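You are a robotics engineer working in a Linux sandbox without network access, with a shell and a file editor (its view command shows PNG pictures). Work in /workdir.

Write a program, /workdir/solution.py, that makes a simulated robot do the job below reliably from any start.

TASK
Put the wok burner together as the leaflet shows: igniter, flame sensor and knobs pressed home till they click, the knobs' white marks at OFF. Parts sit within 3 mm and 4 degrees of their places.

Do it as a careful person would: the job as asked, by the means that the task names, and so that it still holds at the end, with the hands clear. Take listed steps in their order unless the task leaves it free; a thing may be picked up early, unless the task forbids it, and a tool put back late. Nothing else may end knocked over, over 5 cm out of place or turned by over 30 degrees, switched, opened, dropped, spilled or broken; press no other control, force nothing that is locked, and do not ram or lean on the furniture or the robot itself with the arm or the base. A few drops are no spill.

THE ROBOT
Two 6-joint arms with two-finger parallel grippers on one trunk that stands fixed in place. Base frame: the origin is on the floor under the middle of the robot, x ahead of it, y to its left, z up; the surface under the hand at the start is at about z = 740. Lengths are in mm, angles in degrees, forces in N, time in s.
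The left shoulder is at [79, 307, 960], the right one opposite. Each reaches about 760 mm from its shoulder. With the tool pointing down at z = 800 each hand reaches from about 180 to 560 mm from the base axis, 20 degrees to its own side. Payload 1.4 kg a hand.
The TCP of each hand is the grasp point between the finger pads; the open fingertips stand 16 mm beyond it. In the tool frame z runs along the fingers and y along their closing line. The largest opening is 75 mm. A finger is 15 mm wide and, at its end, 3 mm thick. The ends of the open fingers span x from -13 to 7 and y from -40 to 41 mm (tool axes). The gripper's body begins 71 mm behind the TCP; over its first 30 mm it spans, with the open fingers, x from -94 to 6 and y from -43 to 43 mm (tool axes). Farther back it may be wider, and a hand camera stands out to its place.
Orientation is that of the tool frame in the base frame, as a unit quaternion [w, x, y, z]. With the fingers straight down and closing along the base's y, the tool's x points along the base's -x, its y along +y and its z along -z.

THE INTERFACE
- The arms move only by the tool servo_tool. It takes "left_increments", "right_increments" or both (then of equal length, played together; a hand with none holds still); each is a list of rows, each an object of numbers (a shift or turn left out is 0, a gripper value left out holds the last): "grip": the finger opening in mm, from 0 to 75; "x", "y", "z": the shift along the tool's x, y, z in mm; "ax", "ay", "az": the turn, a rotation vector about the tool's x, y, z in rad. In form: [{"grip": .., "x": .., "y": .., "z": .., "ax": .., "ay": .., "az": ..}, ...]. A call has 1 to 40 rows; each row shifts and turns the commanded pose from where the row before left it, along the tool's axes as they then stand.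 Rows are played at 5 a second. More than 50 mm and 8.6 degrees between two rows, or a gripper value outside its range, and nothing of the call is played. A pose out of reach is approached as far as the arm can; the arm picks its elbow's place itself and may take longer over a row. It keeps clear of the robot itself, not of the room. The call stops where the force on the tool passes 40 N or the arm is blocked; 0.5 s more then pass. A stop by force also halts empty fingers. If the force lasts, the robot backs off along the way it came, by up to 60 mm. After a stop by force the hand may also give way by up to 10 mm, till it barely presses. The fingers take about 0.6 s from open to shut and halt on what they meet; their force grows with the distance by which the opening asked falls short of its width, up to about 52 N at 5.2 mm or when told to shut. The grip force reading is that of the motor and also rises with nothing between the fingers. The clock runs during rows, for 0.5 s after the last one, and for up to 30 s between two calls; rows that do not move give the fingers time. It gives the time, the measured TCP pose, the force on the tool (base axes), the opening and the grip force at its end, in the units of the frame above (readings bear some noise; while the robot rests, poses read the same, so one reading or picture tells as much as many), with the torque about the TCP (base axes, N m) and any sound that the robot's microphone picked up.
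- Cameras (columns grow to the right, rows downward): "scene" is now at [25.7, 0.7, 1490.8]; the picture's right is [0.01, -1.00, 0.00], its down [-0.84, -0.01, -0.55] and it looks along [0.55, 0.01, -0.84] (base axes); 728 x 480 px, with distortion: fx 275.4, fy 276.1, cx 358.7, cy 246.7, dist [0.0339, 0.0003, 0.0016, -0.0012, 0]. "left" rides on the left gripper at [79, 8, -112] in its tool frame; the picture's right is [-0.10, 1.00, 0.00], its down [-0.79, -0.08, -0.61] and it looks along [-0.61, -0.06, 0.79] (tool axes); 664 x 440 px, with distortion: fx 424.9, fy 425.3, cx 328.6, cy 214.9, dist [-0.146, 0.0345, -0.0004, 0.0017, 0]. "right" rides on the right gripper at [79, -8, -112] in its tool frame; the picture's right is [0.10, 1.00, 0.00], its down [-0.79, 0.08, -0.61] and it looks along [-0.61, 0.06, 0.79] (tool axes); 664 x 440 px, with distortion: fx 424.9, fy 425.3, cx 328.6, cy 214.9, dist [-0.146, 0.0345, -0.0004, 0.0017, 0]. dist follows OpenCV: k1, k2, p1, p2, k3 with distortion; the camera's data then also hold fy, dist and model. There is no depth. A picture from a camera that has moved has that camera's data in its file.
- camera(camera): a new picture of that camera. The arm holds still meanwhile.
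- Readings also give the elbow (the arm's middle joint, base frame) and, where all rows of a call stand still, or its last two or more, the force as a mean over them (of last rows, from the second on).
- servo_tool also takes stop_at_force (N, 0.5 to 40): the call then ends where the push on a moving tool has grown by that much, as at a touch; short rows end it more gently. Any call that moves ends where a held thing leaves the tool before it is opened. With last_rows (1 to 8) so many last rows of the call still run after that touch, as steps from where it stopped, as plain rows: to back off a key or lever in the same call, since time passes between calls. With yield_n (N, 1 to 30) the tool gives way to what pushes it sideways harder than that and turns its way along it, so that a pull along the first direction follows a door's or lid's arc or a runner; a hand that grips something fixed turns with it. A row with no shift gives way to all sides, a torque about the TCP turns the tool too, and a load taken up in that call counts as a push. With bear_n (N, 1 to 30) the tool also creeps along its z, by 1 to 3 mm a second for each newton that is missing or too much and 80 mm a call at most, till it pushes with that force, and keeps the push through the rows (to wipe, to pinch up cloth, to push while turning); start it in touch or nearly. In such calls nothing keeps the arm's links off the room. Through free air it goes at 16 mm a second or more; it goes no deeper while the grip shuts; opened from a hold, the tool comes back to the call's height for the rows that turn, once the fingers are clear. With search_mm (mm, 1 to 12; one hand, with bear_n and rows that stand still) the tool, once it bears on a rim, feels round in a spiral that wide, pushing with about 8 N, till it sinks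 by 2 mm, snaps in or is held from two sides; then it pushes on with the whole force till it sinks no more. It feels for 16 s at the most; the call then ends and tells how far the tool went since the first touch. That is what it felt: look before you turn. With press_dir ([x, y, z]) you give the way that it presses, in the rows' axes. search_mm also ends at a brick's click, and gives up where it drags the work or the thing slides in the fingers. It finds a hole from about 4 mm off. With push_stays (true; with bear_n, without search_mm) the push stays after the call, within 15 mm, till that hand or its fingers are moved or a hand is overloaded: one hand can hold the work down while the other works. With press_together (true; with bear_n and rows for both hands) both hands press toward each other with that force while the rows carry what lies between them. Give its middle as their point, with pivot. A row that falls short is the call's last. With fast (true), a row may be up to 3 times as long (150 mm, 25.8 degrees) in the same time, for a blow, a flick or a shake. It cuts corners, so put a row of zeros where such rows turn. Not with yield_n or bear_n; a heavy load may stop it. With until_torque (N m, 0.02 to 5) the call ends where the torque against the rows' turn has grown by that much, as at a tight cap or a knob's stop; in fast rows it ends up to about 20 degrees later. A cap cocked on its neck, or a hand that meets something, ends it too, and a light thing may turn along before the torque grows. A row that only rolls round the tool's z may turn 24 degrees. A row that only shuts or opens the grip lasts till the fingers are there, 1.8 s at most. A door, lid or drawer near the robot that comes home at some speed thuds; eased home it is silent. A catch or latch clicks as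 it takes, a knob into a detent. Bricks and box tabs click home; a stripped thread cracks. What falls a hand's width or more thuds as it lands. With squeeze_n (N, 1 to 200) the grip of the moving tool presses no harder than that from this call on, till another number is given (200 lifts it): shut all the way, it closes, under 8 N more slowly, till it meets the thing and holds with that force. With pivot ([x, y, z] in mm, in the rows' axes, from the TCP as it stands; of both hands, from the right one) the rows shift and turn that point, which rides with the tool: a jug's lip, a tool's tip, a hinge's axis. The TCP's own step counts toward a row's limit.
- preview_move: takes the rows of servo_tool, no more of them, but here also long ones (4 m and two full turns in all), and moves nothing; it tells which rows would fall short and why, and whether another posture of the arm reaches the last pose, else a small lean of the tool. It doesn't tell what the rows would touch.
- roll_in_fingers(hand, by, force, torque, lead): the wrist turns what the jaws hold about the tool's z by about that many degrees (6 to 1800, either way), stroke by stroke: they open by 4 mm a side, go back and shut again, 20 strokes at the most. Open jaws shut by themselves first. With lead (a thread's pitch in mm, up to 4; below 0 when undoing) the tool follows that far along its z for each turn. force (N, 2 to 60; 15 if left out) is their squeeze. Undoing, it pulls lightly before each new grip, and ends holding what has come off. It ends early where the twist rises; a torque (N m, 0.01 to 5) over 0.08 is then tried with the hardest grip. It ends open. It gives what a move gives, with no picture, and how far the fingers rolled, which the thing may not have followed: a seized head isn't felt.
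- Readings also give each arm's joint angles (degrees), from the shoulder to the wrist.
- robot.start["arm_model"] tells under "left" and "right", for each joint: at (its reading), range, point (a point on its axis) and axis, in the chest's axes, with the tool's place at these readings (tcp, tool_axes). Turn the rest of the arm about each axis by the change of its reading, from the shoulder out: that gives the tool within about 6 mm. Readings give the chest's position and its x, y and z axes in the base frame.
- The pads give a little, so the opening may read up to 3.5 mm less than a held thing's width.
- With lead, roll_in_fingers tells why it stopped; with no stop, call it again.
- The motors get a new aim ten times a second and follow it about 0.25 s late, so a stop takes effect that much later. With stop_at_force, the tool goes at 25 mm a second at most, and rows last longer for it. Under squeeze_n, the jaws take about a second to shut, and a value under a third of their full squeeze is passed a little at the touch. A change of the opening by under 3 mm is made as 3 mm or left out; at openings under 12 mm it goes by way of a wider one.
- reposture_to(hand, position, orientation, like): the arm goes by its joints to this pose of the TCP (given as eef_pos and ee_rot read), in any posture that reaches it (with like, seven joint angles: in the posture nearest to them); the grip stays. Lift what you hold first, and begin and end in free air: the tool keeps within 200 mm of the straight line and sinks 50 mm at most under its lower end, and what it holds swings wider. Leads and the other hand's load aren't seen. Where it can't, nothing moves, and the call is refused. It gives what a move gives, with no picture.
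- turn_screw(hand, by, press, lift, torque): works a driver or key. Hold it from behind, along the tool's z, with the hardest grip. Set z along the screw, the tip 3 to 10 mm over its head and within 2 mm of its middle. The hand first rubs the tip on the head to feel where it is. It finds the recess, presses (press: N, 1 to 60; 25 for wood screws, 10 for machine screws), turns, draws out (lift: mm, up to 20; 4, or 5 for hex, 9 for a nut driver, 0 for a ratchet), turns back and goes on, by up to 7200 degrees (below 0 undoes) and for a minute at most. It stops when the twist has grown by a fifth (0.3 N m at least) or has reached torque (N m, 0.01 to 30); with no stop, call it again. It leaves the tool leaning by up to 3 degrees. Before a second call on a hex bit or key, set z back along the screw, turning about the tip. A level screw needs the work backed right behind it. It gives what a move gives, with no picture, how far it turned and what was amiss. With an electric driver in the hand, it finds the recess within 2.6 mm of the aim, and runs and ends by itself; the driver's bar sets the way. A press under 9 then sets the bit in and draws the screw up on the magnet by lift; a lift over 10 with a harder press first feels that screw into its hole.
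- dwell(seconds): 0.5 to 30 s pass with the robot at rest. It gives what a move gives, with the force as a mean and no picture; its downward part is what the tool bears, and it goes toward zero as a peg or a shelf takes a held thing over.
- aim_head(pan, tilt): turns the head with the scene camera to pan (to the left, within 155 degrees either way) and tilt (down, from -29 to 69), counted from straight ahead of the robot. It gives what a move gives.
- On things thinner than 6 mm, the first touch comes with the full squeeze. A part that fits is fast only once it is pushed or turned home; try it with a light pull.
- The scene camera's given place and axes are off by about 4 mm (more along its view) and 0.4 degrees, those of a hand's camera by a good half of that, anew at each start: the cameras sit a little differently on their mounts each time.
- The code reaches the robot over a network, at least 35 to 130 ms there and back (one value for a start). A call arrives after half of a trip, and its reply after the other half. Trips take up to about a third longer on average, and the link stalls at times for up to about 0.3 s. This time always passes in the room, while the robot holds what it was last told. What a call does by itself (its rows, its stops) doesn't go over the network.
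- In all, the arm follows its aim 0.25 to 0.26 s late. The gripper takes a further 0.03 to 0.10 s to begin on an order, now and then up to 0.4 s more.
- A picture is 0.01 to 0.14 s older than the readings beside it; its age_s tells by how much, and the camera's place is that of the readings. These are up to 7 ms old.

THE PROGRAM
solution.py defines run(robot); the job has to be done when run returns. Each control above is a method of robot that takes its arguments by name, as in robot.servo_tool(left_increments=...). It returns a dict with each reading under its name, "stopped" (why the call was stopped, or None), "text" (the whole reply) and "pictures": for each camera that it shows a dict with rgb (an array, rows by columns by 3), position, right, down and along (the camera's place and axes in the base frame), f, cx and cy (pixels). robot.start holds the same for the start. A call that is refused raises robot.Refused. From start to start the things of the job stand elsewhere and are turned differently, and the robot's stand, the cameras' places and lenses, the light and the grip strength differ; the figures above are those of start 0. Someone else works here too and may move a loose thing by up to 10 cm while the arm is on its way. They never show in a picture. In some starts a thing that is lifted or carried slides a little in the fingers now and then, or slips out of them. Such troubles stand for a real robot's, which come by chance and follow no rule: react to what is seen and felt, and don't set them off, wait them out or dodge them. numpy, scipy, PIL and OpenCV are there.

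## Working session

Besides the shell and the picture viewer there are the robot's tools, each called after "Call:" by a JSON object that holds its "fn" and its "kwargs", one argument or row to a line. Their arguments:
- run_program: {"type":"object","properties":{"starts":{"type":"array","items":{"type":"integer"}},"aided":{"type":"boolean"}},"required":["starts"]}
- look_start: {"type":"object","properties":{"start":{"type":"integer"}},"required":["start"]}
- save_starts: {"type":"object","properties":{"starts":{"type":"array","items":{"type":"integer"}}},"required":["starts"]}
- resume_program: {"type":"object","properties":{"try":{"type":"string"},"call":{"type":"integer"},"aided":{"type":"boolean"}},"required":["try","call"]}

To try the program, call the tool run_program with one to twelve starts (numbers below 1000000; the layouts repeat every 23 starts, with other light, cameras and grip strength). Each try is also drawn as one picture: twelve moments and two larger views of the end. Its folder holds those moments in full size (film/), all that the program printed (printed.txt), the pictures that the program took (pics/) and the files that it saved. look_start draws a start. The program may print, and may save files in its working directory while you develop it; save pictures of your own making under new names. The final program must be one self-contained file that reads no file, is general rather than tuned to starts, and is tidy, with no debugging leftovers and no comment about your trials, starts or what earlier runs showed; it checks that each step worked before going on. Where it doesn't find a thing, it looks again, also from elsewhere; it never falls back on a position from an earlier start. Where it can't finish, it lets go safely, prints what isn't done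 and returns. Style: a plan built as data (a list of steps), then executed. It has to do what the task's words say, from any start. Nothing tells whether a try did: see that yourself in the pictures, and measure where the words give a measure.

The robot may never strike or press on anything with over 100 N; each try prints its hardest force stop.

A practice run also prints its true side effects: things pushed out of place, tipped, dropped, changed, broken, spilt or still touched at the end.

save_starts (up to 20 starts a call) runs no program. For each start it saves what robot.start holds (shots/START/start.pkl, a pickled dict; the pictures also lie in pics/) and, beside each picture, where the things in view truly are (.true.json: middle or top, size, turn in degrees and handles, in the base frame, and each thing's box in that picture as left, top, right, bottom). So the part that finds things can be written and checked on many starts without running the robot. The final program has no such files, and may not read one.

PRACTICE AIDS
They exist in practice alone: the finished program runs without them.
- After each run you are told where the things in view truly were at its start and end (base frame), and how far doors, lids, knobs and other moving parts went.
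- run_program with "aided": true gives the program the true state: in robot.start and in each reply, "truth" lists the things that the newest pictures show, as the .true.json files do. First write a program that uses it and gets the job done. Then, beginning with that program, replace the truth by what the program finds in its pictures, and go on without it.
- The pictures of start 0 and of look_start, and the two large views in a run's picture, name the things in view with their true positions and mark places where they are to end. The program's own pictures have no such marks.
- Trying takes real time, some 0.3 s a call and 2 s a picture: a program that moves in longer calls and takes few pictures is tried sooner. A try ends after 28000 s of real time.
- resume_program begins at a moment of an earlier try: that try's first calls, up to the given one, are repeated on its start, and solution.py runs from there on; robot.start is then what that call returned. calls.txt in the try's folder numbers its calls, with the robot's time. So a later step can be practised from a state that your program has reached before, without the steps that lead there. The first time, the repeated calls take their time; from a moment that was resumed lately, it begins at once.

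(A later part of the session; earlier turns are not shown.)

```bash
cd /workdir && cat src/a_math.py src/b_solids.py src/c_models.py
```

```text
import functools
import itertools
import math
from collections import namedtuple

import cv2
import numpy as np
from scipy.spatial import ConvexHull
from scipy.spatial.transform import Rotation

# Lengths are in mm and forces in N. A pose is a 4 x 4 matrix.
TABLE = 740.0
UP = np.array([0.0, 0.0, 1.0])


class Failed(Exception):
    """A step did not work out."""


# ---------------------------------------------------------------- poses

def rot(vector):
    return cv2.Rodrigues(np.asarray(vector, float))[0]


def rotvec(matrix):
    return Rotation.from_matrix(matrix[:3, :3]).as_rotvec()


def pose(place=(0, 0, 0), axes=None, yaw=0.0):
    out = np.eye(4)
    out[:3, :3] = rot(UP * math.radians(yaw)) if axes is None else axes
    out[:3, 3] = place
    return out


def inv(frame):
    axes = frame[:3, :3].T
    return pose(-axes @ frame[:3, 3], axes)


def apply(frame, points):
    return np.asarray(points, float) @ frame[:3, :3].T + frame[:3, 3]


def nudged(frame, twist):
    """The pose shifted by twist[:3] and turned about its own origin by twist[3:]."""
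    return pose(frame[:3, 3] + twist[:3], rot(twist[3:]) @ frame[:3, :3])


def shifted(frame, shift):
    return pose(frame[:3, 3] + shift, frame[:3, :3])


def gap(start, end):
    """The twist that nudges start to end."""
    return np.r_[end[:3, 3] - start[:3, 3], rotvec(end[:3, :3] @ start[:3, :3].T)]


def yaw_of(frame):
    return math.degrees(math.atan2(frame[1, 0], frame[0, 0]))


def tilt_of(frame):
    return math.degrees(math.acos(np.clip(frame[2, 2], -1, 1)))


def wrap(degrees):
    return (degrees + 180) % 360 - 180


def heading(degrees):
    return np.array([math.cos(math.radians(degrees)), math.sin(math.radians(degrees)), 0.0])


def unit(vectors):
    return vectors / np.maximum(np.linalg.norm(vectors, axis=-1, keepdims=True), 1e-9)


def tool_pose(place, yaw, lean):
    """Fingers down, leaning by `lean` degrees towards the heading `yaw`, closing level."""
    axes = rot(UP * math.radians(yaw)) @ rot([0, -math.radians(lean), 0]) @ np.diag([-1.0, 1.0, -1.0])
    return pose(place, axes)


# ---------------------------------------------------------------- solids and their edges

BLACK, WARM, GREEN, WHITE, METAL, HIDDEN = range(6)


def edge_rows(points, along, face_a, face_b, rounding, look):
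    """Edge samples: point, direction, normals of the two faces, rounding radius, look."""
    count = len(points)
    columns = [np.broadcast_to(v, (count, 3)) for v in (points, along, face_a, face_b)]
    return np.c_[np.hstack(columns), np.full(count, rounding), np.full(count, look)]


def spread(length):
    count = int(3 + 1.31 * math.sqrt(length))
    return (np.arange(count)[:, None] + 0.5) / count


class Tube:
    """An upright cylinder, hollow if it has a bore."""

    def __init__(self, radius, low, high, look, bore=0.0, at=(0, 0), rounding=0.8):
        self.radius, self.low, self.high, self.bore = radius, low, high, bore
        self.look, self.rounding, self.at = look, rounding, np.array([*at, 0.0])

    def edges(self):
        rows = []
        for radius, side in ((self.radius, 1), (self.bore, -1)):
            if radius:
                turn = 2 * np.pi * spread(50 * radius)
                out = np.c_[np.cos(turn), np.sin(turn), 0 * turn]
                for height, face in ((self.high, UP), (self.low, -UP)):
                    rows.append(edge_rows(self.at + radius * out + height * UP, np.cross(UP, out),
                                          side * out, face, self.rounding, self.look))
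        return np.vstack(rows)

    def flanks(self, eye):
        """The two lines where the wall turns away from the eye."""
        towards = (eye - self.at) * [1, 1, 0]
        cosine = min(self.radius / max(np.linalg.norm(towards), 1e-6), 0.999)
        towards = unit(towards)
        heights = self.low + 1 + (self.high - self.low - 2) * spread(self.high - self.low)
        rows = []
        for side in (1, -1):
            out = cosine * towards + side * math.sqrt(1 - cosine ** 2) * np.cross(UP, towards)
            rows.append(edge_rows(self.at + self.radius * out + heights * UP, UP, unit(out + 0.2 * towards),
                                  unit(out - 0.2 * towards), 0.0, self.look))
        return np.vstack(rows)

    def blocks(self, points, eye):
        """Which lines from the points to the eye pass through the solid."""
        start, way = points - self.at, eye - points
        rise = np.where(np.abs(way[:, 2]) < 1e-6, 1e-6, way[:, 2])
        ends = np.sort((np.array([self.low, self.high]) - start[:, 2:]) / rise[:, None], axis=1).clip(0, 1)
        a, b, c = (way[:, :2] ** 2).sum(1) + 1e-9, (start * way)[:, :2].sum(1), (start[:, :2] ** 2).sum(1)
        t = np.c_[ends, np.clip(-b / a, ends[:, 0], ends[:, 1])]
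        square = a[:, None] * t * t + 2 * b[:, None] * t + c[:, None]
        return (ends[:, 1] > ends[:, 0]) & (square.min(1) < self.radius ** 2) & (square.max(1) > self.bore ** 2)

    def distance(self, points):
        local = points - self.at
        radial = np.hypot(local[:, 0], local[:, 1])
        sideways = np.maximum(radial - self.radius, self.bore - radial if self.bore else -np.inf)
        return np.maximum(sideways, np.maximum(local[:, 2] - self.high, self.low - local[:, 2]))


class Hull:
    """A convex solid around some corners."""

    def __init__(self, corners, look, rounding=0.8):
        self.corners, self.look, self.rounding = np.asarray(corners, float), look, rounding
        self.hull = ConvexHull(self.corners)
        self.planes = self.hull.equations[np.unique(self.hull.equations.round(4), axis=0, return_index=True)[1]]

    def edges(self):
        rows = {}
        for face, corners in enumerate(self.hull.simplices):
            for k, other in enumerate(self.hull.neighbors[face]):
                one, two = self.hull.equations[[face, other], :3]
                ends = tuple(sorted(np.delete(corners, k)))
                if one @ two < 0.995:
                    a, b = self.corners[list(ends)]
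                    points = a + (b - a) * (0.06 + 0.88 * spread(np.linalg.norm(b - a)))
                    rows[ends] = edge_rows(points, unit(b - a), one, two, self.rounding, self.look)
        return np.vstack([rows[ends] for ends in sorted(rows)])

    def blocks(self, points, eye):
        height = points @ self.planes[:, :3].T + self.planes[:, 3]
        slope = (eye - points) @ self.planes[:, :3].T
        cross = -height / np.where(np.abs(slope) < 1e-9, 1e-9, slope)
        return np.where(slope < -1e-9, cross, 0).max(1).clip(0) < np.where(slope >= -1e-9, cross, 1).min(1).clip(None, 1)

    def distance(self, points):
        return (points @ self.planes[:, :3].T + self.planes[:, 3]).max(1)


def box(half_x, half_y, low, high, look, frame=np.eye(4), rounding=0.8):
    corners = list(itertools.product((-half_x, half_x), (-half_y, half_y), (low, high)))
    return Hull(apply(frame, corners), look, rounding)


def stroke(corners, facing, look):
    """The border of a flat patch; seen from the side that it faces, the patch lies on the left."""
    corners, rows = np.asarray(corners, float), []
    for a, b in zip(corners, corners[1:]):
        along = unit(b - a)
        out = unit(np.cross(along, facing))
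        points = a + (b - a) * (0.05 + 0.9 * spread(np.linalg.norm(b - a)))
        rows.append(edge_rows(points, along, unit(0.01 * out + facing), unit(0.01 * out - facing), 0.0, look))
    return np.vstack(rows)


def rectangle(x0, x1, y0, y1, height, look):
    return stroke([(x, y, height) for x, y in ((x0, y0), (x1, y0), (x1, y1), (x0, y1), (x0, y0))], UP, look)


Contour = namedtuple("Contour", "place along out look is_outline")


class Shape:
    """Solids and painted borders that belong together, true to within `tolerance`."""

    def __init__(self, solids, borders=(), tolerance=0.15):
        self.solids, self.tolerance = solids, tolerance
        shown = [solid for solid in solids if solid.look != HIDDEN]
        self.tubes = [solid for solid in shown if isinstance(solid, Tube) and solid.high - solid.low > 4]
        self.rows = np.vstack([solid.edges() for solid in shown] + list(borders))
        self.points = np.vstack([solid.edges() for solid in solids] + list(borders))[:, :3]
        self.middle = (self.points.min(0) + self.points.max(0)) / 2
        self.reach = np.linalg.norm(self.points - self.middle, axis=1).max() + 3
        self.top = self.points[:, 2].max()

    def contour(self, frame, others=()):
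        """The edge points that an eye at the origin sees of the shape at `frame`, among other placed shapes."""
        eye = inv(frame)[:3, 3]
        rows = np.vstack([self.rows] + [tube.flanks(eye) for tube in self.tubes])
        point, along, one, two = (rows[:, k:k + 3] for k in (0, 3, 6, 9))
        sight, look = unit(eye - point), rows[:, 13].astype(int)
        facing = np.c_[(one * sight).sum(1), (two * sight).sum(1)]
        is_outline = facing.min(1) < 0.08
        middle, out = unit(one + two), unit(np.cross(along, sight))
        out *= np.where((out * middle).sum(1) < 0, -1, 1)[:, None]
        bulge = np.where(is_outline[:, None], out, middle)
        place = point + rows[:, 12:13] * (bulge - middle / np.maximum((one * middle).sum(1), 0.3)[:, None])
        before, beside = apply(frame, point + 0.5 * bulge + 0.8 * sight), apply(frame, point + 1.5 * out)
        keep = np.flatnonzero((facing.max(1) > 0.03) & (np.abs((along * sight).sum(1)) < 0.95))
        for other, other_frame in [(self, frame), *others]:
            back = inv(other_frame)
            keep = keep[~other.blocks(apply(back, before[keep]), back[:3, 3])]
            is_outline[keep] &= ~other.blocks(apply(back, 3 * beside[keep]), back[:3, 3], look[keep])
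        return Contour(apply(frame, place[keep]), along[keep] @ frame[:3, :3].T, out[keep] @ frame[:3, :3].T,
                       look[keep], (is_outline & (look != METAL))[keep])

    def blocks(self, points, eye, looks=None):
        """Which lines from the points to the eye meet a solid (of their own look, if looks are given)."""
        way = eye - points
        t = (((self.middle - points) * way).sum(1) / (way * way).sum(1)).clip(0, 1)
        near = np.linalg.norm(points + t[:, None] * way - self.middle, axis=1) < self.reach
        out = np.zeros(len(points), bool)
        for solid in self.solids:
            asked = near if looks is None else near & (looks == solid.look)
            if asked.any():
                out[asked] |= solid.blocks(points[asked], eye)
        return out

    def distance(self, points):
        return min(solid.distance(points).min() for solid in self.solids)


# ---------------------------------------------------------------- the things of the job and the hand

PLATE = 70.0
BASE_HALF = np.array([130.0, 145.0, 0.0])
BURNER = np.array([0.0, 30.0, 0.0])
SLOTS = [pose(BURNER + 105 * heading(turn) + PLATE * UP, yaw=turn) for turn in (45, 135, 225, 315)]
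SPINDLES = [pose((x, -110, 74)) for x in (-55, 55)]
BASE = Shape([box(*BASE_HALF[:2], 10, PLATE - 0.3, HIDDEN), Tube(20, PLATE, 77, METAL, 0, BURNER[:2], 1.5),
              Tube(9.8, PLATE, 82, WHITE, 6.2, (-72, 30)), Tube(9.8, PLATE, 82, WARM, 6.2, (72, 30))]
             + [box(18.5, 9.5, 0, 16, BLACK, slot) for slot in SLOTS]
             + [Tube(4, 74, 86, WARM, 0, spindle[:2, 3]) for spindle in SPINDLES]
             + [Tube(9, PLATE, 74, METAL, 0, spindle[:2, 3]) for spindle in SPINDLES],
             [rectangle(x, x + 99.3, -138, -72.7, PLATE, WHITE) for x in (-121.2, 21.9)])

TRAY_HALF, TRAY_FLOOR = np.array([135.0, 159.5]), 4.0
TRAY = Shape([box(130, 155, 0, TRAY_FLOOR - 0.3, HIDDEN)]
             + [box(2, 155, 0, 9.5, HIDDEN, pose((x, 0, 0))) for x in (-132, 132)]
             + [box(130, 2, 0, 9.5, HIDDEN, pose((0, y, 0))) for y in (-156.5, 156.5)],
             [rectangle(-135, 135, -159.5, 159.5, 10, GREEN)], tolerance=1.0)

# A grip: the width between the fingers, how low their tips go on the part, how far the tips reach past the spot that
# they hold, how far that spot lies to the side of the part's axis, and the hand's headings that suit it.
Grip = namedtuple("Grip", "width floor depth aside turns")
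ANY_TURN, LENGTHWISE = tuple(range(0, 360, 15)), (0, 180)
SLOT_GRIP = Grip(19, 2.0, 9, 0, LENGTHWISE)

# A kind of part: `entry` is how deep it sinks into its seat, `press` the force that may be needed to click it home,
# `holder` what it stands in on the tray, and `stops` are places on the base where it can be left for another grip.
Kind = namedtuple("Kind", "name shape grips entry is_round press holder stops", defaults=(True, 0, (), ()))
CUP = [Tube(10, 0, 12, METAL, 7)]
IGNITER = Kind("igniter", Shape([Tube(6, 0, 31, WHITE, rounding=1.5), Tube(1.6, 31, 42, METAL)]),
               [Grip(12, 14.5, 8, 0, ANY_TURN)], 12, press=32, holder=CUP)
SENSOR = Kind("flame sensor", Shape([Tube(6, 0, 31, WARM, rounding=1.5), Tube(2.9, 31, 42, METAL)]),
              IGNITER.grips, 12, press=32, holder=CUP)
BODY = Kind("burner body",
            Shape([Tube(52, 0, 16, WHITE), Tube(37, 16, 23, METAL, 33), Tube(11, 16, 36, METAL, rounding=2)]),
            [Grip(22, 19, 9, 0, ANY_TURN)], 7)
OUTER_CROWN = Kind("outer crown", Shape([Tube(52, 0, 17, WARM, 38)]),
                   [Grip(14, 8, 5, aside, ANY_TURN) for aside in (-45, 45)], 7)
CAP_RING = Kind("outer cap ring", Shape([Tube(54, 7, 13, BLACK, 32.7), Tube(37, 0, 7, BLACK, 32.7)]),
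                [Grip(21, 2, 7, aside, ANY_TURN) for aside in (-43.5, 43.5)], 7)
INNER_CROWN = Kind("inner crown", Shape([Tube(19, 0, 28, WARM, 12.4)]), [Grip(38, 15, 7, 0, ANY_TURN)], 20)
INNER_CAP = Kind("inner cap", Shape([Tube(21, 7, 13.4, BLACK), Tube(11, 0, 7, BLACK)]),
                 [Grip(42, 3.5, 7, 0, ANY_TURN)], 7)
SUPPORT_ARM = [(x, y, z) for x, heights in ((-14.8, (46.7, 66)), (-60, (56.5, 62.8))) for z in heights for y in (-6, 6)]
SUPPORT = Kind("pan support", Shape([box(14.8, 6, 0, 66, BLACK), Hull(SUPPORT_ARM, BLACK)]),
               [Grip(12, 38, 16, 0, LENGTHWISE)], 16, False, holder=[box(18.6, 9.7, 0, 16, METAL)], stops=SLOTS)
KNOB = Kind("knob", Shape([Tube(21, 0, 12.3, BLACK), box(6.4, 19.6, 10, 30, BLACK, rounding=2)],
                          [rectangle(-1.7, 1.7, 2.6, 18.6, 30, WHITE)]),
            [Grip(13, 14, 9, 0, (90, 270))], 12, False, 32,
            stops=[pose((0, -110, PLATE), yaw=turn) for turn in range(0, 360, 30)])

FINGERTIP = 15.5
# Levels of a finger in the tool frame: z, its far and near x, and its thickness.
FINGER = [(FINGERTIP, -4, 7, 2), (8, -11, 8, 3), (-18, -30, 9.2, 6.5), (-47, -55, 9.5, 19), (-72, -70, 10, 26)]
CARRIAGE = box(56, 68, -105, -54, BLACK, pose((-44, 0, 0)))
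WRIST = box(45, 45, -220, -105, HIDDEN, pose((-44, 0, 0)))
CAMERA = box(22, 30, -26, 8, HIDDEN, pose((79, 0, -112), rot([0, -0.66, 0])))


def finger_solids(opening, margin):
    return [Hull([(x, side * (opening / 2 + y), z + margin) for z, far, near, thick in levels
                  for x in (far - margin, near + margin) for y in (-margin, thick + margin)], BLACK)
            for side in (1, -1) for levels in (FINGER[:3], FINGER[2:])]


@functools.lru_cache(None)
def hand_bulk(opening):
    """What has to stay clear of other things."""
    return Shape(finger_solids(opening, 0) + [CARRIAGE, WRIST, CAMERA])


@functools.lru_cache(None)
def hand_shadow(opening):
    """What the hand hides from its own camera."""
    return Shape(finger_solids(opening, 1.2) + [CARRIAGE])


def finger_borders(opening):
    far = np.array([(-10.1, 0, 9), (-20.4, 0, -4), (-28.9, 0, -18), (-38.5, 0, -33)])
    near = np.array([(8.5, 1.5, 10), (8.2, 2.9, 5), (8.1, 5.3, -9), (9.2, 6.5, -18), (9.3, 12.8, -33)])
    borders = []
    for side in (1, -1):
        for corners, facing in [(near[::-side], (1, 0, 0))] + [(far[::side], (0, -side, 0))] * (opening > 25):
            borders.append(stroke((corners + [0, opening / 2, 0]) * [1, side, 1], facing, BLACK))
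    return Shape([], borders)


def grip_pose(grip, turn, lean):
    """The tool's pose in the frame of the part that it holds."""
    tool = tool_pose((0, 0, 0), turn, lean)
    spot = apply(tool, (1.5 - 0.42 * grip.depth, grip.aside, FINGERTIP - grip.depth))
    lowest = apply(tool, (FINGER[0][2], 0, FINGERTIP))
    return shifted(tool, (-spot[0], -spot[1], grip.floor - lowest[2]))
```

```bash
cd /workdir && cat src/d_picture.py src/e_belief.py src/f_arm.py
```

```text
# ---------------------------------------------------------------- pictures (all poses are in the camera's frame)

Fit = namedtuple("Fit", "frame information pull score count")


def tints(colour):
    """Lightness, warmth and greenness."""
    red, green, blue = np.moveaxis(colour, -1, 0)
    total = red + green + blue + 30
    return np.stack([np.log(total), (red - blue) / total, (green - np.maximum(red, blue)) / total], axis=-1)


def likeness(look, inside, outside):
    """From 0 to 1: how well the tints on both sides suit the outline of a thing of that look."""
    light, warm, green = np.moveaxis(inside - outside, -1, 0)
    white = np.where(outside[..., 2] > 0.05, np.minimum(-15 * green, 4 * light + 2), np.maximum(5 * light, -3 * light))
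    return np.select([look == BLACK, look == WARM, look == GREEN], [-4 * light, 12 * warm, 25 * green], white).clip(0, 1)


class Picture:
    def __init__(self, shot):
        self.rgb = cv2.GaussianBlur(np.asarray(shot["rgb"], np.float32), (0, 0), 0.6)
        self.focal = np.array([shot["f"], shot.get("fy", shot["f"])])
        self.centre = np.array([shot["cx"], shot["cy"]])
        self.dist = np.asarray(shot.get("dist", np.zeros(5)), float)
        self.size = np.array(self.rgb.shape[1::-1])
        self.tints = tints(self.rgb)
        self.free = np.pad(np.ones(self.size[::-1] - 4, np.uint8), 2)

    def project(self, points):
        depth = np.maximum(points[..., 2], 1e-3)
        x, y = np.clip(points[..., 0] / depth, -1.3, 1.3), np.clip(points[..., 1] / depth, -1.0, 1.0)
        k1, k2, p1, p2, k3 = self.dist
        r = x * x + y * y
        scale = 1 + r * (k1 + r * (k2 + r * k3))
        return np.stack([x * scale + 2 * p1 * x * y + p2 * (r + 2 * x * x),
                         y * scale + p1 * (r + 2 * y * y) + 2 * p2 * x * y], axis=-1) * self.focal + self.centre

    def contains(self, points, margin=4):
        pixels = self.project(points)
        return ((pixels > margin) & (pixels < self.size - 1 - margin)).all(-1) & (points[..., 2] > 20)

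    def mask(self, shape, frame):
        for solid in shape.solids:
            pixels = self.project(apply(frame, solid.edges()[:, :3]))
            cv2.fillConvexPoly(self.free, cv2.convexHull(pixels.astype(np.int32)), 0)

    def rate(self, shape, frame, twists, depth):
        """How well the colours `depth` inside and outside of the shape's outline suit each nudge of the frame."""
        contour = shape.contour(frame)
        chosen = np.flatnonzero(contour.is_outline)
        chosen = chosen[::len(chosen) // 70 + 1]
        look, turns = contour.look[chosen], Rotation.from_rotvec(twists[:, 3:]).as_matrix()
        found, free = [], 1
        for side in (-1, 1):
            arms = contour.place[chosen] + side * depth * contour.out[chosen] - frame[:3, 3]
            pixels = self.project(arms @ turns.transpose(0, 2, 1) + (frame[:3, 3] + twists[:, :3])[:, None])
            u, v = np.moveaxis((pixels + 0.5).clip(0, self.size - 1).astype(int), -1, 0)
            found.append(self.tints[v, u])
            free = free * self.free[v, u]
        coloured = np.maximum(found[0][..., 1] / 0.1, found[0][..., 2] / 0.04)
        plain = np.where((look == BLACK) | (look == WHITE), (2 - coloured).clip(0, 1), 1)
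        return (likeness(look, *found) * plain * free).sum(1) / np.maximum(free.sum(1), 0.6 * len(chosen) + 1)

    def slopes(self, contour, origin):
        """For each edge point: its pixel, its outward normal, and how far a twist moves it along that normal."""
        pixels = self.project(contour.place)
        moves = np.stack([self.project(contour.place + 0.1 * axis) - pixels for axis in np.eye(3)], axis=2) / 0.1
        normals = unit(np.einsum("nij,nj->ni", moves, contour.along)[:, ::-1] * [-1, 1])
        slopes = np.einsum("ni,nij->nj", normals, moves)
        side = np.where((slopes * contour.out).sum(1) < 0, -1, 1)[:, None]
        return pixels, normals * side, np.c_[slopes, np.cross(contour.place - origin, slopes)] * side

    def nearest_edges(self, contour, pixels, normals, scale):
        """Along each normal: the offset of the most likely edge, and how likely it is."""
        steps = np.arange(-int(3 * scale) - 3, int(3 * scale) + 4.0)
        line = pixels[:, None] + steps[:, None] * normals[:, None]
        aside = 1.3 * normals[:, None, ::-1] * [-1, 1]
        strips = [cv2.remap(self.rgb, (line + k * aside).astype(np.float32), None, cv2.INTER_LINEAR,
                            borderMode=cv2.BORDER_REPLICATE) for k in (-1, 0, 1)]
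        colour = sum(strips) / 3
        step = np.linalg.norm(colour[:, 1:-3] - colour[:, 3:-1], axis=2)
        sideways = np.linalg.norm(strips[0] - strips[2], axis=2)[:, 2:-2]
        contrast = np.maximum(step - 0.7 * sideways, 0) ** 2 / (colour.mean(2)[:, 2:-2] + 12)
        suits = likeness(contour.look[:, None], tints(colour[:, :-4]), tints(colour[:, 4:]))
        match = contrast / (contrast + 1.5) * np.where(contour.is_outline[:, None], suits, 0.4)
        before, here, after = step[:, :-2], step[:, 1:-1], step[:, 2:]
        offsets = steps[3:-3] + (0.5 * (before - after) / np.minimum(before - 2 * here + after, -1e-6)).clip(-0.5, 0.5)
        weights = match[:, 1:-1] * (here >= before) * (here > after) * np.exp(-0.5 * (offsets / scale) ** 2)
        best = np.arange(len(pixels)), weights.argmax(1)
        return offsets[best], weights[best]

    def visible(self, shape, frame, others):
        contour = shape.contour(frame, others)
        keep = self.contains(contour.place)
        return Contour(*(column[keep] for column in contour))

    def fit(self, shape, expected, covariance, others, frame, scale):
        """Draws the shape from `frame` onto the edges, first from `scale` pixels away, mindful of what was expected."""
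        drawn = None
        for scale in [*np.geomspace(scale, 1.3, 2 + int(2.5 * math.log(scale))), 1.3]:
            if drawn is None or np.abs(gap(drawn, frame) * [1, 1, 1, 50, 50, 50]).max() > 1:
                drawn, contour = frame, self.visible(shape, frame, others)
            if len(contour.place) < 8:
                return Fit(frame, np.zeros((6, 6)), np.zeros(6), 0.0, 0)
            moved = contour._replace(place=apply(frame @ inv(drawn), contour.place))
            pixels, normals, slopes = self.slopes(moved, frame[:3, 3])
            offsets, weights = self.nearest_edges(contour, pixels, normals, scale)
            trust = weights / (0.5 * scale ** 2 + shape.tolerance ** 2 * (slopes[:, :3] ** 2).sum(1))
            information = slopes.T @ (slopes * trust[:, None])
            pull = slopes.T @ (trust * offsets) + information @ gap(expected, frame)
            twist = covariance @ np.linalg.solve(np.eye(6) + information @ covariance, pull)
            frame = nudged(expected, twist)
        found = np.minimum(weights / 0.5, 1)[contour.is_outline]
        return Fit(frame, information, pull - information @ twist, found.sum() / (len(found) + 2), len(found))

    def follow(self, shape, expected, covariance, others):
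        """The best fit near the expected pose; where that is vague, poses are tried at random first."""
        slopes = self.slopes(self.visible(shape, expected, others), expected[:3, 3])[2]
        doubt = math.sqrt(((slopes @ covariance) * slopes).sum() / max(len(slopes), 1))
        fits = [self.fit(shape, expected, covariance, others, expected, np.clip(1.5 * doubt, 2, 8))]
        if doubt > 2 and fits[0].score < 0.8:
            values, vectors = np.linalg.eigh(covariance)
            draws = np.random.default_rng(0).normal(0, 1.4, (2500, 6))
            twists = (draws * np.sqrt(values.clip(0))) @ vectors.T
            scale = np.clip(0.4 * doubt, 3, 6)
            ratings = self.rate(shape, expected, twists, scale * expected[2, 3] / self.focal[0])
            for k in np.argsort(0.002 * (draws ** 2).sum(1) - ratings)[:3]:
                fits.append(self.fit(shape, expected, covariance, others, nudged(expected, twists[k]), scale))
        return max(fits, key=lambda fit: fit.score)


# ---------------------------------------------------------------- what is believed about poses

def sigmas(shift, turn):
    """Six standard deviations, from one or three in mm and one or three in degrees."""
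    return np.r_[np.broadcast_to(shift, 3), np.radians(np.broadcast_to(turn, 3))]


def carried(slopes, arm):
    """How a frame moves that rides at the offset `arm` on a frame that moves by `slopes`."""
    return np.vstack([slopes[:3] + np.cross(slopes[3:].T, arm).T, slopes[3:]])


def turned(frame):
    return np.kron(np.eye(2), frame[:3, :3])


class Belief:
    """A Kalman filter over the small corrections to every pose and to the arms' readings."""

    def __init__(self):
        self.mean, self.covariance = np.zeros(0), np.zeros((0, 0))

    def reserve(self, deviations):
        index = np.arange(len(deviations)) + len(self.mean)
        self.mean = np.r_[self.mean, np.zeros(len(index))]
        self.covariance = np.pad(self.covariance, (0, len(index)))
        self.fade(index, 0.0, deviations)
        return index

    def fade(self, index, kept, deviations):
        """Forgets all but the share `kept` of what is known about these corrections."""
        self.mean[index] *= kept
        self.covariance[index] *= kept
        self.covariance[:, index] *= kept
        self.covariance[index, index] += (1 - kept ** 2) * np.square(deviations)

    def learn(self, observe, fit, noise):
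        """Takes in a fit of the pose that observe() gives together with its slopes."""
        prior = self.mean
        for _ in range(3):
            frame, slopes = observe()
            spread = slopes @ self.covariance @ slopes.T + noise
            gain = self.covariance @ slopes.T @ np.linalg.inv(np.eye(6) + fit.information @ spread)
            self.mean = prior + gain @ (fit.pull - fit.information @ (gap(fit.frame, frame) + slopes @ (prior - self.mean)))
        covariance = self.covariance - gain @ fit.information @ slopes @ self.covariance
        self.covariance = (covariance + covariance.T) / 2

    def locate(self):
        """The root of all poses: the robot's base frame."""
        return np.eye(4), np.zeros((6, len(self.mean)))


class Thing:
    """A shape whose pose is estimated relative to what carries it."""

    def __init__(self, belief, shape, kind=None):
        self.belief, self.shape, self.kind = belief, shape, kind
        self.is_round = bool(kind and kind.is_round)
        self.index = belief.reserve(np.zeros(6))
        self.parent, self.anchor, self.score = None, np.eye(4), None

    def put(self, parent, anchor, deviations):
        self.parent, self.anchor = parent, anchor
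        self.belief.fade(self.index, 0.0, deviations)

    def local(self):
        return nudged(self.anchor, self.belief.mean[self.index])

    def locate(self):
        """The pose, and how it changes with the belief's corrections."""
        outer, slopes = self.parent.locate()
        frame = outer @ self.local()
        slopes = carried(slopes, frame[:3, 3] - outer[:3, 3])
        slopes[:, self.index] += turned(outer)
        return frame, slopes

    def frame(self):
        return self.locate()[0]

    def relative_to(self, other):
        (frame, slopes), (outer, outer_slopes) = self.locate(), other.locate()
        return inv(outer) @ frame, turned(outer).T @ (slopes - carried(outer_slopes, frame[:3, 3] - outer[:3, 3]))

    def attach(self, parent):
        change = np.eye(len(self.belief.mean))
        self.anchor, change[self.index] = self.relative_to(parent)
        self.parent = parent
        self.belief.mean[self.index] = 0
        self.belief.covariance = change @ self.belief.covariance @ change.T

    def loosen(self, deviations, about=(0, 0, 0)):
        """Allows for a move along and around the parent's axes, through the thing's own point `about`."""
        moves = carried(np.diag(deviations), -self.local()[:3, :3] @ about)
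        self.belief.covariance[np.ix_(self.index, self.index)] += moves @ moves.T


# ---------------------------------------------------------------- the arms

JOINTS = [0, 1, 3, 4, 5, 6]
STIFFNESS = np.array([80, 80, 80, 10, 10, 10.0]) * 1000
DRIFT = sigmas(1.0, 0.25)


def angle_about(axis, start, end):
    start, end = start - axis * (axis @ start), end - axis * (axis @ end)
    return math.atan2(np.linalg.det([axis, start, end]), start @ end)


class Chain:
    """Kinematics: a swivel, three parallel hinges, and two wrist joints whose axes meet."""

    def __init__(self, model, chest):
        self.at, self.limits = np.radians(model["at"])[JOINTS], np.radians(model["range"])[JOINTS]
        self.points = np.array(model["point"])[JOINTS] + chest
        self.axes = unit(np.array(model["axis"])[JOINTS])
        self.tool = pose(model["tcp"] + chest, Rotation.from_matrix(np.transpose(model["tool_axes"])).as_matrix())
        self.wrist = self.points[4] + self.axes[4] * (self.axes[4] @ (self.points[5] - self.points[4]))
        self.limits += np.radians([3, -3])
        self.limits[2, 0] = math.radians(20)

    def forward(self, joints):
        """The tool's pose, and each joint's place and axis."""
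        frame, points, axes = np.eye(4), [], []
        for point, axis, turn in zip(self.points, self.axes, joints - self.at):
            points.append(apply(frame, point))
            axes.append(frame[:3, :3] @ axis)
            turning = rot(axis * turn)
            frame = frame @ pose(point - turning @ point, turning)
        return frame @ self.tool, np.array(points), np.array(axes)

    def jacobian(self, joints):
        tool, points, axes = self.forward(joints)
        return np.c_[np.cross(axes, tool[:3, 3] - points), axes].T

    def weight(self, joints):
        """Roughly the torque in N m that the arm's own weight puts on each joint."""
        tool, points, axes = self.forward(joints)
        centres = [points[0], points[1:3].mean(0), points[2:4].mean(0), *points[3:5], apply(tool, (-44, 0, -100))]
        moments = np.cross(np.array(centres) - points[:, None], -UP) * np.array([0, 13, 10, 4, 4, 8])[:, None]
        return np.triu(np.einsum("ij,ikj->ik", axes, moments)).sum(1) / 1000

    def inverse(self, tool):
        """The joint angles for a pose, or None where it is out of reach."""
        (swivel, hinge, _, _, side, roll), (foot, shoulder, elbow, knuckle) = self.axes, self.points[:4]
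        motion, turns = tool @ inv(self.tool), np.zeros(6)
        wrist = apply(motion, self.wrist) - foot
        turns[0] = angle_about(swivel, self.wrist - foot, wrist)
        back = rot(-swivel * turns[0])
        rest = back @ motion[:3, :3]
        turns[4] = math.acos(np.clip(hinge @ rest @ roll, -1, 1)) * np.sign(angle_about(side, hinge, roll))
        turns[4] -= angle_about(side, hinge, roll)
        bent = rot(side * turns[4])
        pitch = angle_about(hinge, bent @ roll, rest @ roll)
        turns[5] = angle_about(roll, side, (rot(hinge * pitch) @ bent).T @ rest @ side)
        reach = foot + back @ wrist + rot(hinge * pitch) @ (knuckle - self.wrist) - shoulder
        upper, lower = elbow - shoulder, knuckle - elbow
        cosine = (reach @ reach - upper @ upper - lower @ lower) / (2 * math.sqrt((upper @ upper) * (lower @ lower)))
        if abs(cosine) > 1:
            return None
        turns[2] = math.acos(cosine) - angle_about(hinge, upper, lower)
        turns[1] = angle_about(hinge, upper + rot(hinge * turns[2]) @ lower, reach)
        turns[3] = pitch - turns[1] - turns[2]
        joints = (self.at + turns + math.pi) % (2 * math.pi) - math.pi
        return joints if ((joints > self.limits[:, 0]) & (joints < self.limits[:, 1])).all() else None


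class Arm:
    """One arm: its readings, the pose that it was last told (`aim`), and where its tool truly is."""

    def __init__(self, robot, belief, side):
        self.belief, self.side, self.load = belief, side, None
        self.chain = Chain(robot.start["arm_model"][side], np.array(robot.start["chest position"]))
        self.offsets = belief.reserve(np.radians(np.full(6, 1.3)))
        self.sag = belief.reserve(np.radians([0, 0.12, 0.15, 0.5, 0.5, 0]))
        self.drift = belief.reserve(DRIFT)
        self.joints = self.chain.at
        self.note(robot.start)
        self.aim = self.reading
        shot = robot.start["pictures"][side]
        axes = Rotation.from_matrix(np.c_[shot["right"], shot["down"], shot["along"]]).as_matrix()
        self.camera, self.fingers = Thing(belief, None), Thing(belief, None)
        self.camera.put(self, inv(self.reading) @ pose(shot["position"], axes), sigmas(2.0, 0.25))
        self.fingers.put(self, np.eye(4), np.zeros(6))

    def note(self, reply):
        turn = Rotation.from_quat(np.roll(reply[self.side + "_ee_rot"], -1))
        self.reading = pose(reply[self.side + "_eef_pos"], turn.as_matrix())
        self.opening = max(reply[self.side + "_opening"], 0.0)
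        before, self.joints = self.joints, np.radians(reply[self.side + "_joint angles"])[JOINTS]
        self.belief.fade(self.drift, math.exp(-np.linalg.norm(self.joints - before) / 0.5), DRIFT)
        self.bends = self.chain.jacobian(self.joints), self.chain.weight(self.joints)

    def error(self, joints, weight):
        """The motion that takes the tool from where it is read to where it is, at these joint angles."""
        bent = joints + self.belief.mean[self.offsets] + self.belief.mean[self.sag] * weight
        return self.chain.forward(bent)[0] @ inv(self.chain.forward(joints)[0])

    def locate(self):
        jacobian, weight = self.bends
        slopes = np.zeros((6, len(self.belief.mean)))
        slopes[:, self.offsets], slopes[:, self.sag], slopes[:, self.drift] = jacobian, jacobian * weight, np.eye(6)
        return nudged(self.error(self.joints, weight) @ self.reading, self.belief.mean[self.drift]), slopes

    def frame(self):
        return self.locate()[0]

    def reading_for(self, tool):
        """What the readings will be when the tool is truly at this pose."""
        joints = self.chain.inverse(tool)
        joints = self.joints if joints is None else joints
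        return inv(self.error(joints, self.chain.weight(joints))) @ tool

    def leaning(self, reading, force):
        """The aim that makes the soft joints push with this force while the tool stays at that reading."""
        joints = self.chain.inverse(reading)
        joints = self.joints if joints is None else joints
        bent = joints + self.chain.jacobian(joints)[:3].T @ force / STIFFNESS
        return self.chain.forward(bent)[0] @ inv(self.chain.forward(joints)[0]) @ reading

    def outward(self, place):
        """The heading from the arm's foot to a place."""
        away = place - self.chain.points[0]
        return math.degrees(math.atan2(away[1], away[0]))

    def in_reach(self, reading):
        """The pose, moved towards or away from the arm's foot till it is in reach."""
        outward = heading(self.outward(reading[:3, 3]))
        for way in sorted(range(-300, 300, 2), key=abs):
            moved = shifted(reading, way * outward)
            if self.chain.inverse(moved) is not None:
                return moved
        raise Failed("a pose is out of reach")
```

```bash
cd /workdir && cat src/g_motion.py src/h_scene.py src/zz_rec.py dev_survey.py off.py t5.py tools.py
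```

```text
# ---------------------------------------------------------------- moving

TRAVEL_HEIGHT = TABLE + 165


def eased(pose_at, step):
    """Poses along pose_at(0..1), at most `step` mm apart, with a gentle start and end."""
    samples = [pose_at(share) for share in np.linspace(0, 1, 9)]
    gaps = np.array([gap(a, b) for a, b in zip(samples, samples[1:])])
    length = 8 * max(np.linalg.norm(gaps[:, :3], axis=1).max() / step, np.linalg.norm(gaps[:, 3:], axis=1).max() / 0.12)
    count = max(1, math.ceil(1.57 * length))
    return [pose_at((1 - math.cos(math.pi * k / count)) / 2) for k in range(1, count + 1)]


def between(start, end):
    twist = gap(start, end)
    return lambda share: nudged(start, share * twist)


class Mover:
    """Drives both arms."""

    def __init__(self, robot, belief):
        self.robot, self.sounds = robot, []
        self.arms = [Arm(robot, belief, side) for side in ("left", "right")]

    def send(self, rows):
        reply = self.robot.servo_tool(**{arm.side + "_increments": rows[arm] for arm in rows})
        for arm in self.arms:
            arm.note(reply)
        self.sounds.append(str(reply.get("sound", "")))
        if reply["stopped"]:
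            for arm in rows:
                arm.aim = arm.reading
            raise Failed(f"a move was stopped: {reply['stopped']}")

    def play(self, paths):
        """Takes one arm or both through equally long lists of aims."""
        for first in range(0, max(map(len, paths.values())), 40):
            rows = {arm: [] for arm in paths}
            for arm, path in paths.items():
                for aim in path[first:first + 40]:
                    step, arm.aim = inv(arm.aim) @ aim, aim
                    rows[arm].append(dict(zip(("x", "y", "z", "ax", "ay", "az"), np.r_[step[:3, 3], rotvec(step)].tolist())))
            self.send(rows)

    def grip(self, arm, opening):
        self.send({arm: [{"grip": float(opening)}]})

    def glide(self, arm, aim, step=6):
        self.play({arm: eased(between(arm.aim, aim), step)})

    def relax(self, arm):
        """Takes the strain off an arm that touches something."""
        self.glide(arm, arm.reading, 12)

    def steer(self, arm, tool, tolerance=0.8):
        """Brings the tool to a pose near by, against the joints' friction."""
        for _ in range(10):
            error = gap(arm.frame(), tool)
            if math.hypot(*error[:2]) < tolerance and abs(error[2]) < 2 * tolerance and np.linalg.norm(error[3:]) < 0.015:
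                return
            if np.linalg.norm(gap(arm.reading, arm.aim)[:3]) > (30 if arm.load else 15):
                self.relax(arm)
                raise Failed("the hand is held up")
            self.glide(arm, arm.in_reach(nudged(arm.aim, error * (1 if np.linalg.norm(error[:3]) > 3 else 0.7))))

    def travel(self, arm, tool):
        """Goes up, over everything on the table, and down to the pose."""
        points = hand_bulk(round(arm.opening)).points
        if arm.load:
            points = np.vstack([points, apply(arm.load.local(), arm.load.shape.points)])

        def raised(aim):
            return arm.in_reach(shifted(aim, max(TRAVEL_HEIGHT - apply(aim, points)[:, 2].min(), 0) * UP))

        def straight(start, end):
            return eased(lambda share: arm.in_reach(between(start, end)(share)), 30) + [end]

        droop = np.clip(arm.aim[2, 3] - arm.reading[2, 3], 0, 20) if arm.load else 0
        goal = arm.in_reach(shifted(arm.reading_for(tool), droop * UP))
        if math.hypot(*gap(arm.aim, goal)[:2]) < 12 and np.linalg.norm(gap(arm.aim, goal)[3:]) < 0.15:
            path = straight(arm.aim, goal)
        else:
            ends = raised(arm.aim), raised(goal)
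            first, last = (arm.chain.inverse(end) for end in ends)
            across = eased(lambda share: raised(arm.chain.forward(first + share * (last - first))[0]), 40)
            path = straight(arm.aim, ends[0]) + across + [ends[1]] + straight(ends[1], goal)
        self.play({arm: path})
        if not arm.load and np.linalg.norm(gap(arm.reading, arm.aim)[:3]) > 12:
            arm.aim = arm.reading

    def park(self, arm):
        place = arm.chain.points[0] * [1, 1, 0] + (250, 0, 990)
        self.travel(arm, tool_pose(place, 0, 10))


# ---------------------------------------------------------------- seeing

SEEN, SURE = 0.5, 0.75
LYING_FLAT = sigmas((30, 30, 0.3), (0.2, 0.2, 15))


def sight_noise(shape, frame):
    """How far a fit may be off as a whole, because the shape is not quite true."""
    sight, turn = unit(frame[:3, 3]), shape.tolerance / shape.reach
    noise = np.diag(np.repeat([shape.tolerance ** 2, turn ** 2], 3))
    noise[:3, :3] += np.outer(sight, sight) * (turn * np.linalg.norm(frame[:3, 3])) ** 2
    return noise


class Scene:
    """The things that have been found, kept up to date from the hands' cameras."""

    def __init__(self, robot):
        self.robot, self.belief = robot, Belief()
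        self.mover = Mover(robot, self.belief)
        self.things, self.trays, self.base, self.base_home = [], [], None, None

    def floor(self, places):
        """The height of the table or tray at these places."""
        heights = np.full(len(places), TABLE)
        for tray in self.trays:
            inside = (np.abs(apply(inv(tray.frame()), places)[:, :2]) < TRAY_HALF).all(1)
            heights[inside] = TABLE + TRAY_FLOOR
        return heights

    def surroundings(self, arm, but=None):
        to_camera = inv(arm.camera.frame())
        return ([(hand_shadow(round(arm.opening)), inv(arm.camera.local()))]
                + [(thing.shape, to_camera @ thing.frame()) for thing in self.things if thing is not but])

    def fit(self, picture, arm, thing, others):
        expected, slopes = thing.relative_to(arm.camera)
        covariance = slopes @ self.belief.covariance @ slopes.T + sight_noise(thing.shape, expected)
        return picture.follow(thing.shape, expected, covariance, others)

    def learn(self, arm, thing, fit):
        self.belief.learn(lambda: thing.relative_to(arm.camera), fit, sight_noise(thing.shape, fit.frame))

    def track(self, picture, arm, thing, others):
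        fit = self.fit(picture, arm, thing, others)
        thing.score = fit.score if fit.count >= 10 else None
        if fit.count >= 10 and fit.score > SEEN:
            self.learn(arm, thing, fit)

    def track_load(self, picture, arm):
        """A held part counts as fast in the fingers until the picture shows otherwise."""
        part, others = arm.load, self.surroundings(arm, arm.load)
        expected, about = part.relative_to(arm.camera)[0], inv(part.local())[:3, 3]
        fit = picture.fit(part.shape, expected, np.zeros((6, 6)), others, expected, 1.3)
        part.score = fit.score
        if fit.score > SEEN and fit.pull @ np.linalg.pinv(fit.information) @ fit.pull < 0.35 * fit.count:
            return
        for looseness in (sigmas((0.7, 0.3, 0.7), (1, 2, 1)), sigmas((3, 0.5, 3), (2, 10, 2))):
            part.loosen(looseness, about)
            fit = self.fit(picture, arm, part, others)
            if fit.score > SURE:
                break
        part.score = fit.score
        if fit.score > SEEN:
            self.learn(arm, part, fit)

    def look(self, arm, gripping=False):
        """Takes a picture and updates all that it shows."""
        picture = Picture(self.robot.camera(camera=arm.side)["pictures"][arm.side])
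        picture.mask(*self.surroundings(arm)[0])
        if arm.load:
            self.track_load(picture, arm)
        elif not gripping:
            arm.fingers.shape = finger_borders(arm.opening)
            self.track(picture, arm, arm.fingers, [])
        to_camera, in_view = inv(arm.camera.frame()), []
        for thing in self.things:
            if not isinstance(thing.parent, Arm):
                thing.score = None
                points = apply(to_camera @ thing.frame(), thing.shape.points)
                points = points[picture.contains(points)]
                if len(points) > 10:
                    in_view.append(((1 / points[:, 2]).sum(), thing))
        for _, thing in sorted(in_view, key=lambda pair: -pair[0]):
            if thing.parent is self.belief:
                thing.loosen(sigmas((0.15, 0.15, 0), (0, 0, 3 / thing.shape.reach)))
            self.track(picture, arm, thing, self.surroundings(arm, thing))
        return picture

    def look_at(self, arm, place, distance, turn=0):
        """Looks at a place from about that far, as steeply as the arm can."""
        spot = apply(arm.camera.local(), distance * unit(np.array([0, -0.1, 1])))
        for lean in range(0, 60, 5):
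            tool = tool_pose((0, 0, 0), arm.outward(place) + turn, lean)
            tool[:3, 3] = place - apply(tool, spot)
            tool[2, 3] = max(tool[2, 3], TRAVEL_HEIGHT)
            if arm.chain.inverse(tool) is not None:
                break
        self.mover.travel(arm, tool)
        return self.look(arm)

    def guesses(self, picture, arm, shape, centre, radius, turns):
        """Upright poses around the centre at which the picture's colours suit the shape, best first."""
        to_camera, step = inv(arm.camera.frame()), np.clip(shape.reach / 13, 2.5, 8)
        places = np.mgrid[-radius:radius:step, -radius:radius:step, 0:1].reshape(3, -1).T + centre
        places[:, 2] = TABLE if shape.reach > 100 else self.floor(places)
        places = places[picture.contains(apply(to_camera, places + shape.middle[2] * UP))]
        tiles, rated = (places[:, :2] - centre[:2] + radius) // (50 * step) @ [100, 1], []
        for tile in np.unique(tiles):
            spots = places[tiles == tile]
            twists = np.c_[(spots - spots.mean(0)) @ to_camera[:3, :3].T, 0 * spots]
            for turn in turns:
                ratings = picture.rate(shape, to_camera @ pose(spots.mean(0), yaw=turn), twists, 0.9 * step)
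                rated += [(ratings[k], spots[k], turn) for k in np.argsort(-ratings)[:25] if ratings[k] > 0.35]
        kept = []
        for _, spot, turn in sorted(rated, key=lambda entry: -entry[0]):
            if all(np.linalg.norm(spot - other) > 3 * step or abs(wrap(turn - its)) > 30 for other, its in kept):
                kept.append((spot, turn))
                yield pose(spot, yaw=turn)

    def is_taken(self, shape, frame):
        """Whether the shape would stand inside a known thing."""
        points = apply(frame, shape.points)
        return any(thing.shape.distance(apply(inv(thing.frame()), points)) < -2.5 or (
            shape is thing.shape and np.linalg.norm(gap(frame, thing.frame())[:3]) < 0.6 * shape.reach)
            for thing in self.things if thing.shape is not TRAY or shape is TRAY)

    def weigh(self, picture, arm, thing, guess):
        """Fits a thing from a guess; gives how convincing that is, and the fit."""
        shape = thing.shape
        thing.put(self.belief, guess, LYING_FLAT * [1, 1, 1, 1, 1, not thing.is_round])
        expected, slopes = thing.relative_to(arm.camera)
        covariance = slopes @ self.belief.covariance @ slopes.T + sight_noise(shape, expected)
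        fit = picture.fit(shape, expected, covariance, self.surroundings(arm), expected, 12 if shape is TRAY else 5)
        if fit.count < 0.55 * shape.contour(fit.frame).is_outline.sum():
            return 0.0, fit
        return (fit.score + picture.rate(shape, fit.frame, np.zeros((1, 6)), 1.5 + shape.reach / 100)[0]) / 2, fit

    def search(self, picture, arm, things, centre, radius):
        """Seeks things in the picture, around the centre; those that are there join the known things, best first."""
        options = []
        for shape, thing in {thing.shape: thing for thing in things}.items():
            turns = [0] if thing.is_round else range(0, 180 if shape is TRAY else 360, 6 if shape.reach > 100 else 12)
            guesses = (guess for guess in self.guesses(picture, arm, shape, centre, radius, turns)
                       if not self.is_taken(shape, guess))
            guesses = list(itertools.islice(guesses, 2 + 4 * sum(other.shape is shape for other in things)))
            if thing.kind is KNOB:
                guesses += [guess @ pose(yaw=180) for guess in guesses]
            options += [(self.weigh(picture, arm, thing, guess)[0], shape, guess) for guess in guesses]
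        for rating, shape, guess in sorted(options, key=lambda option: -option[0]):
            thing = next((thing for thing in things if thing.shape is shape and thing not in self.things), None)
            if thing and rating > SEEN and not self.is_taken(shape, guess):
                thing.score, fit = self.weigh(picture, arm, thing, guess)
                if thing.score > SURE:
                    self.learn(arm, thing, fit)
                    self.things.append(thing)


class Rec:
    """dev: records every call"""
    def __init__(s,robot):
        s.r=robot;s.start=robot.start;s.Refused=robot.Refused;s.log=[]
    def __getattr__(s,name):
        def f(**kw):
            d=getattr(s.r,name)(**kw);e=dict(d)
            if e.get('pictures'):
                e['pictures']={k:dict(v,rgb=cv2.imencode('.png',np.asarray(v['rgb']))[1]) for k,v in e['pictures'].items()}
            s.log.append((name,kw,e));return d
        return f
    def save(s):
        import pickle
        pickle.dump((dict(s.start),s.log),open('rec.pkl','wb'))
def run(robot):
    robot=Rec(robot);scene=Scene(robot)
    L,R=scene.mover.arms
    for arm,sg in ((L,1),(R,-1)):
        scene.mover.grip(arm,0)
        scene.look_at(arm,np.array([500,sg*300.+50,TABLE]),500)
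        scene.look_at(arm,np.array([500,sg*300.,TABLE])+[0,50,0],370,20)
        scene.look_at(arm,np.array([600,sg*300.,TABLE])+[0,50,0],370,-20)
        scene.look_at(arm,np.array([620,50.,TABLE+70]),400)
        scene.mover.park(arm)
    robot.save()
# offline helpers
import pickle,glob,time,sys,os
for f in sorted(glob.glob('/workdir/src/[a-y]_*.py')): exec(compile(open(f).read(),f,'exec'))
from tools import sheet
np.set_printoptions(suppress=True,linewidth=200,precision=2)
def rec(run,start=None):
    f=glob.glob(f'/workdir/runs/{run:03d}_start{"*" if start is None else start}/rec.pkl')[0]
    return pickle.load(open(f,'rb'))
def unpack(e):
    e=dict(e)
    if e.get('pictures'): e['pictures']={k:dict(v,rgb=cv2.imdecode(v['rgb'],1)) for k,v in e['pictures'].items()}
    return e
class Replay:
    def __init__(s,run,start=None): s.start,s.log=rec(run,start)[:2];s.i=0;s.truth={}
    def __getattr__(s,name):
        def f(**kw):
            n,k,e=s.log[s.i];s.i+=1
            assert n==name,(n,name,s.i)
            for t in e.get('truth') or []: s.truth[(t['name'],tuple(t['centre']))]=t
            s.last=unpack(e);return s.last
        return f
def overlay(scene,arm,pic,scale=1.5):
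    im=cv2.resize((255*(pic.rgb/255.)**.7).astype(np.uint8),None,fx=scale,fy=scale,interpolation=cv2.INTER_CUBIC);txt=[]
    for t in scene.things:
        fr=t.relative_to(arm.camera)[0];c=pic.visible(t.shape,fr,scene.surroundings(arm,t))
        if not len(c.place): continue
        P=pic.project(c.place)
        for p,o in zip(P,c.is_outline):
            u,v=((p+.5)*scale-.5).round().astype(int); im[v:v+2,u:u+2]=(255,0,0) if o else (0,200,255)
        txt.append((P.mean(0)*scale,'-' if t.score is None else '%.2f'%t.score))
    im=np.ascontiguousarray(im[::-1,::-1])
    for p,t in txt: cv2.putText(im,t,(int(im.shape[1]-p[0]),int(im.shape[0]-p[1])),0,.5,(255,255,0),1)
    return im
def stored(kind):
    return Shape(kind.shape.solids+list(kind.holder)) if kind.holder else kind.shape
from off import *
ims=[]
def report(sc,T):
    o=[]
    for t in sc.things:
        f=t.frame();c=apply(f,(-22.5,0,0) if t.kind is SUPPORT else (0,0,0));g=min(T,key=lambda g:np.linalg.norm(g['centre'][:2]-c[:2]))
        n=t.kind.name if t.kind else ('tray' if t.shape is TRAY else 'base')
        o.append('%s%s %s %.0f'%(n[-7:],'' if n in g['name'] else '!!'+g['name'],(c[:2]-g['centre'][:2]).round(0),wrap(yaw_of(f)-g['yaw']) if not t.is_round else 0))
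    print('  ',len(o),'; '.join(o))
ol=Scene.learn
def learn(s,arm,t,fit):
    e,sl=t.relative_to(arm.camera);C=sl@s.belief.covariance@sl.T+sight_noise(t.shape,e);g=gap(e,fit.frame);t.m=math.sqrt(g@np.linalg.pinv(C)@g);ol(s,arm,t,fit)
Scene.learn=learn
for st in map(int,sys.argv[1:]):
    r=Replay(13,st);sc=Scene(r);print('START',st)
    S={k.name:stored(k) for k in (BODY,OUTER_CROWN,CAP_RING,INNER_CROWN,INNER_CAP,SUPPORT,IGNITER,SENSOR,KNOB)}
    todo=[Thing(sc.belief,S[k.name],k) for k in [BODY,OUTER_CROWN,CAP_RING,INNER_CROWN,INNER_CAP]+[SUPPORT]*4+[IGNITER,SENSOR,KNOB,KNOB]];base=Thing(sc.belief,BASE)
    for arm,sg in zip(sc.mover.arms,(1,-1)):
        tray=Thing(sc.belief,TRAY);sc.mover.send({arm:[]})
        for v in range(4):
            sc.mover.send({arm:[]});t0=time.time();pic=sc.look(arm);t1=time.time()
            if tray not in sc.things:
                sc.search(pic,arm,[tray],np.array([480,sg*320.,0]),240)
                if tray in sc.things: sc.trays.append(tray)
            t2=time.time()
            if tray in sc.trays and v in(1,2): sc.search(pic,arm,[t for t in todo if t not in sc.things],tray.frame()[:3,3]*[1,1,0]+[100*(v-1),0,0],180)
            if v==3 and base not in sc.things: sc.search(pic,arm,[base],np.array([600,50.,0]),200)
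            print(' ',arm.side[0],v,'%.1f %.1f %.1f s'%(t1-t0,t2-t1,time.time()-t2),'f%.2f'%arm.fingers.score,' '.join('-' if t.score is None else '%.2f/%.0f'%(t.score,t.m) for t in sc.things))
            ims.append(overlay(sc,arm,pic,1))
        sc.mover.send({arm:[]})
    report(sc,list(r.truth.values()))
sheet(ims[:8],3,flip=False,scale=.9)
import pickle,cv2,numpy as np,glob
def load(n):
    f=glob.glob(f'/workdir/runs/{n:03d}_*/log.pkl')[0]
    return pickle.load(open(f,'rb'))
def sheet(ims,cols=3,path='/workdir/tmp/a.png',scale=1,labels=None,flip=True):
    out=[]
    for i,im in enumerate(ims):
        im=np.ascontiguousarray(im[::-1,::-1,::-1] if flip else im[:,:,::-1])
        if scale!=1: im=cv2.resize(im,None,fx=scale,fy=scale,interpolation=cv2.INTER_AREA if scale<1 else cv2.INTER_CUBIC)
        cv2.putText(im,str(labels[i] if labels else i),(5,22),0,.7,(0,255,255),2); out.append(im)
    while len(out)%cols: out.append(out[0]*0)
    cv2.imwrite(path,np.vstack([np.hstack(out[i:i+cols]) for i in range(0,len(out),cols)]))
```

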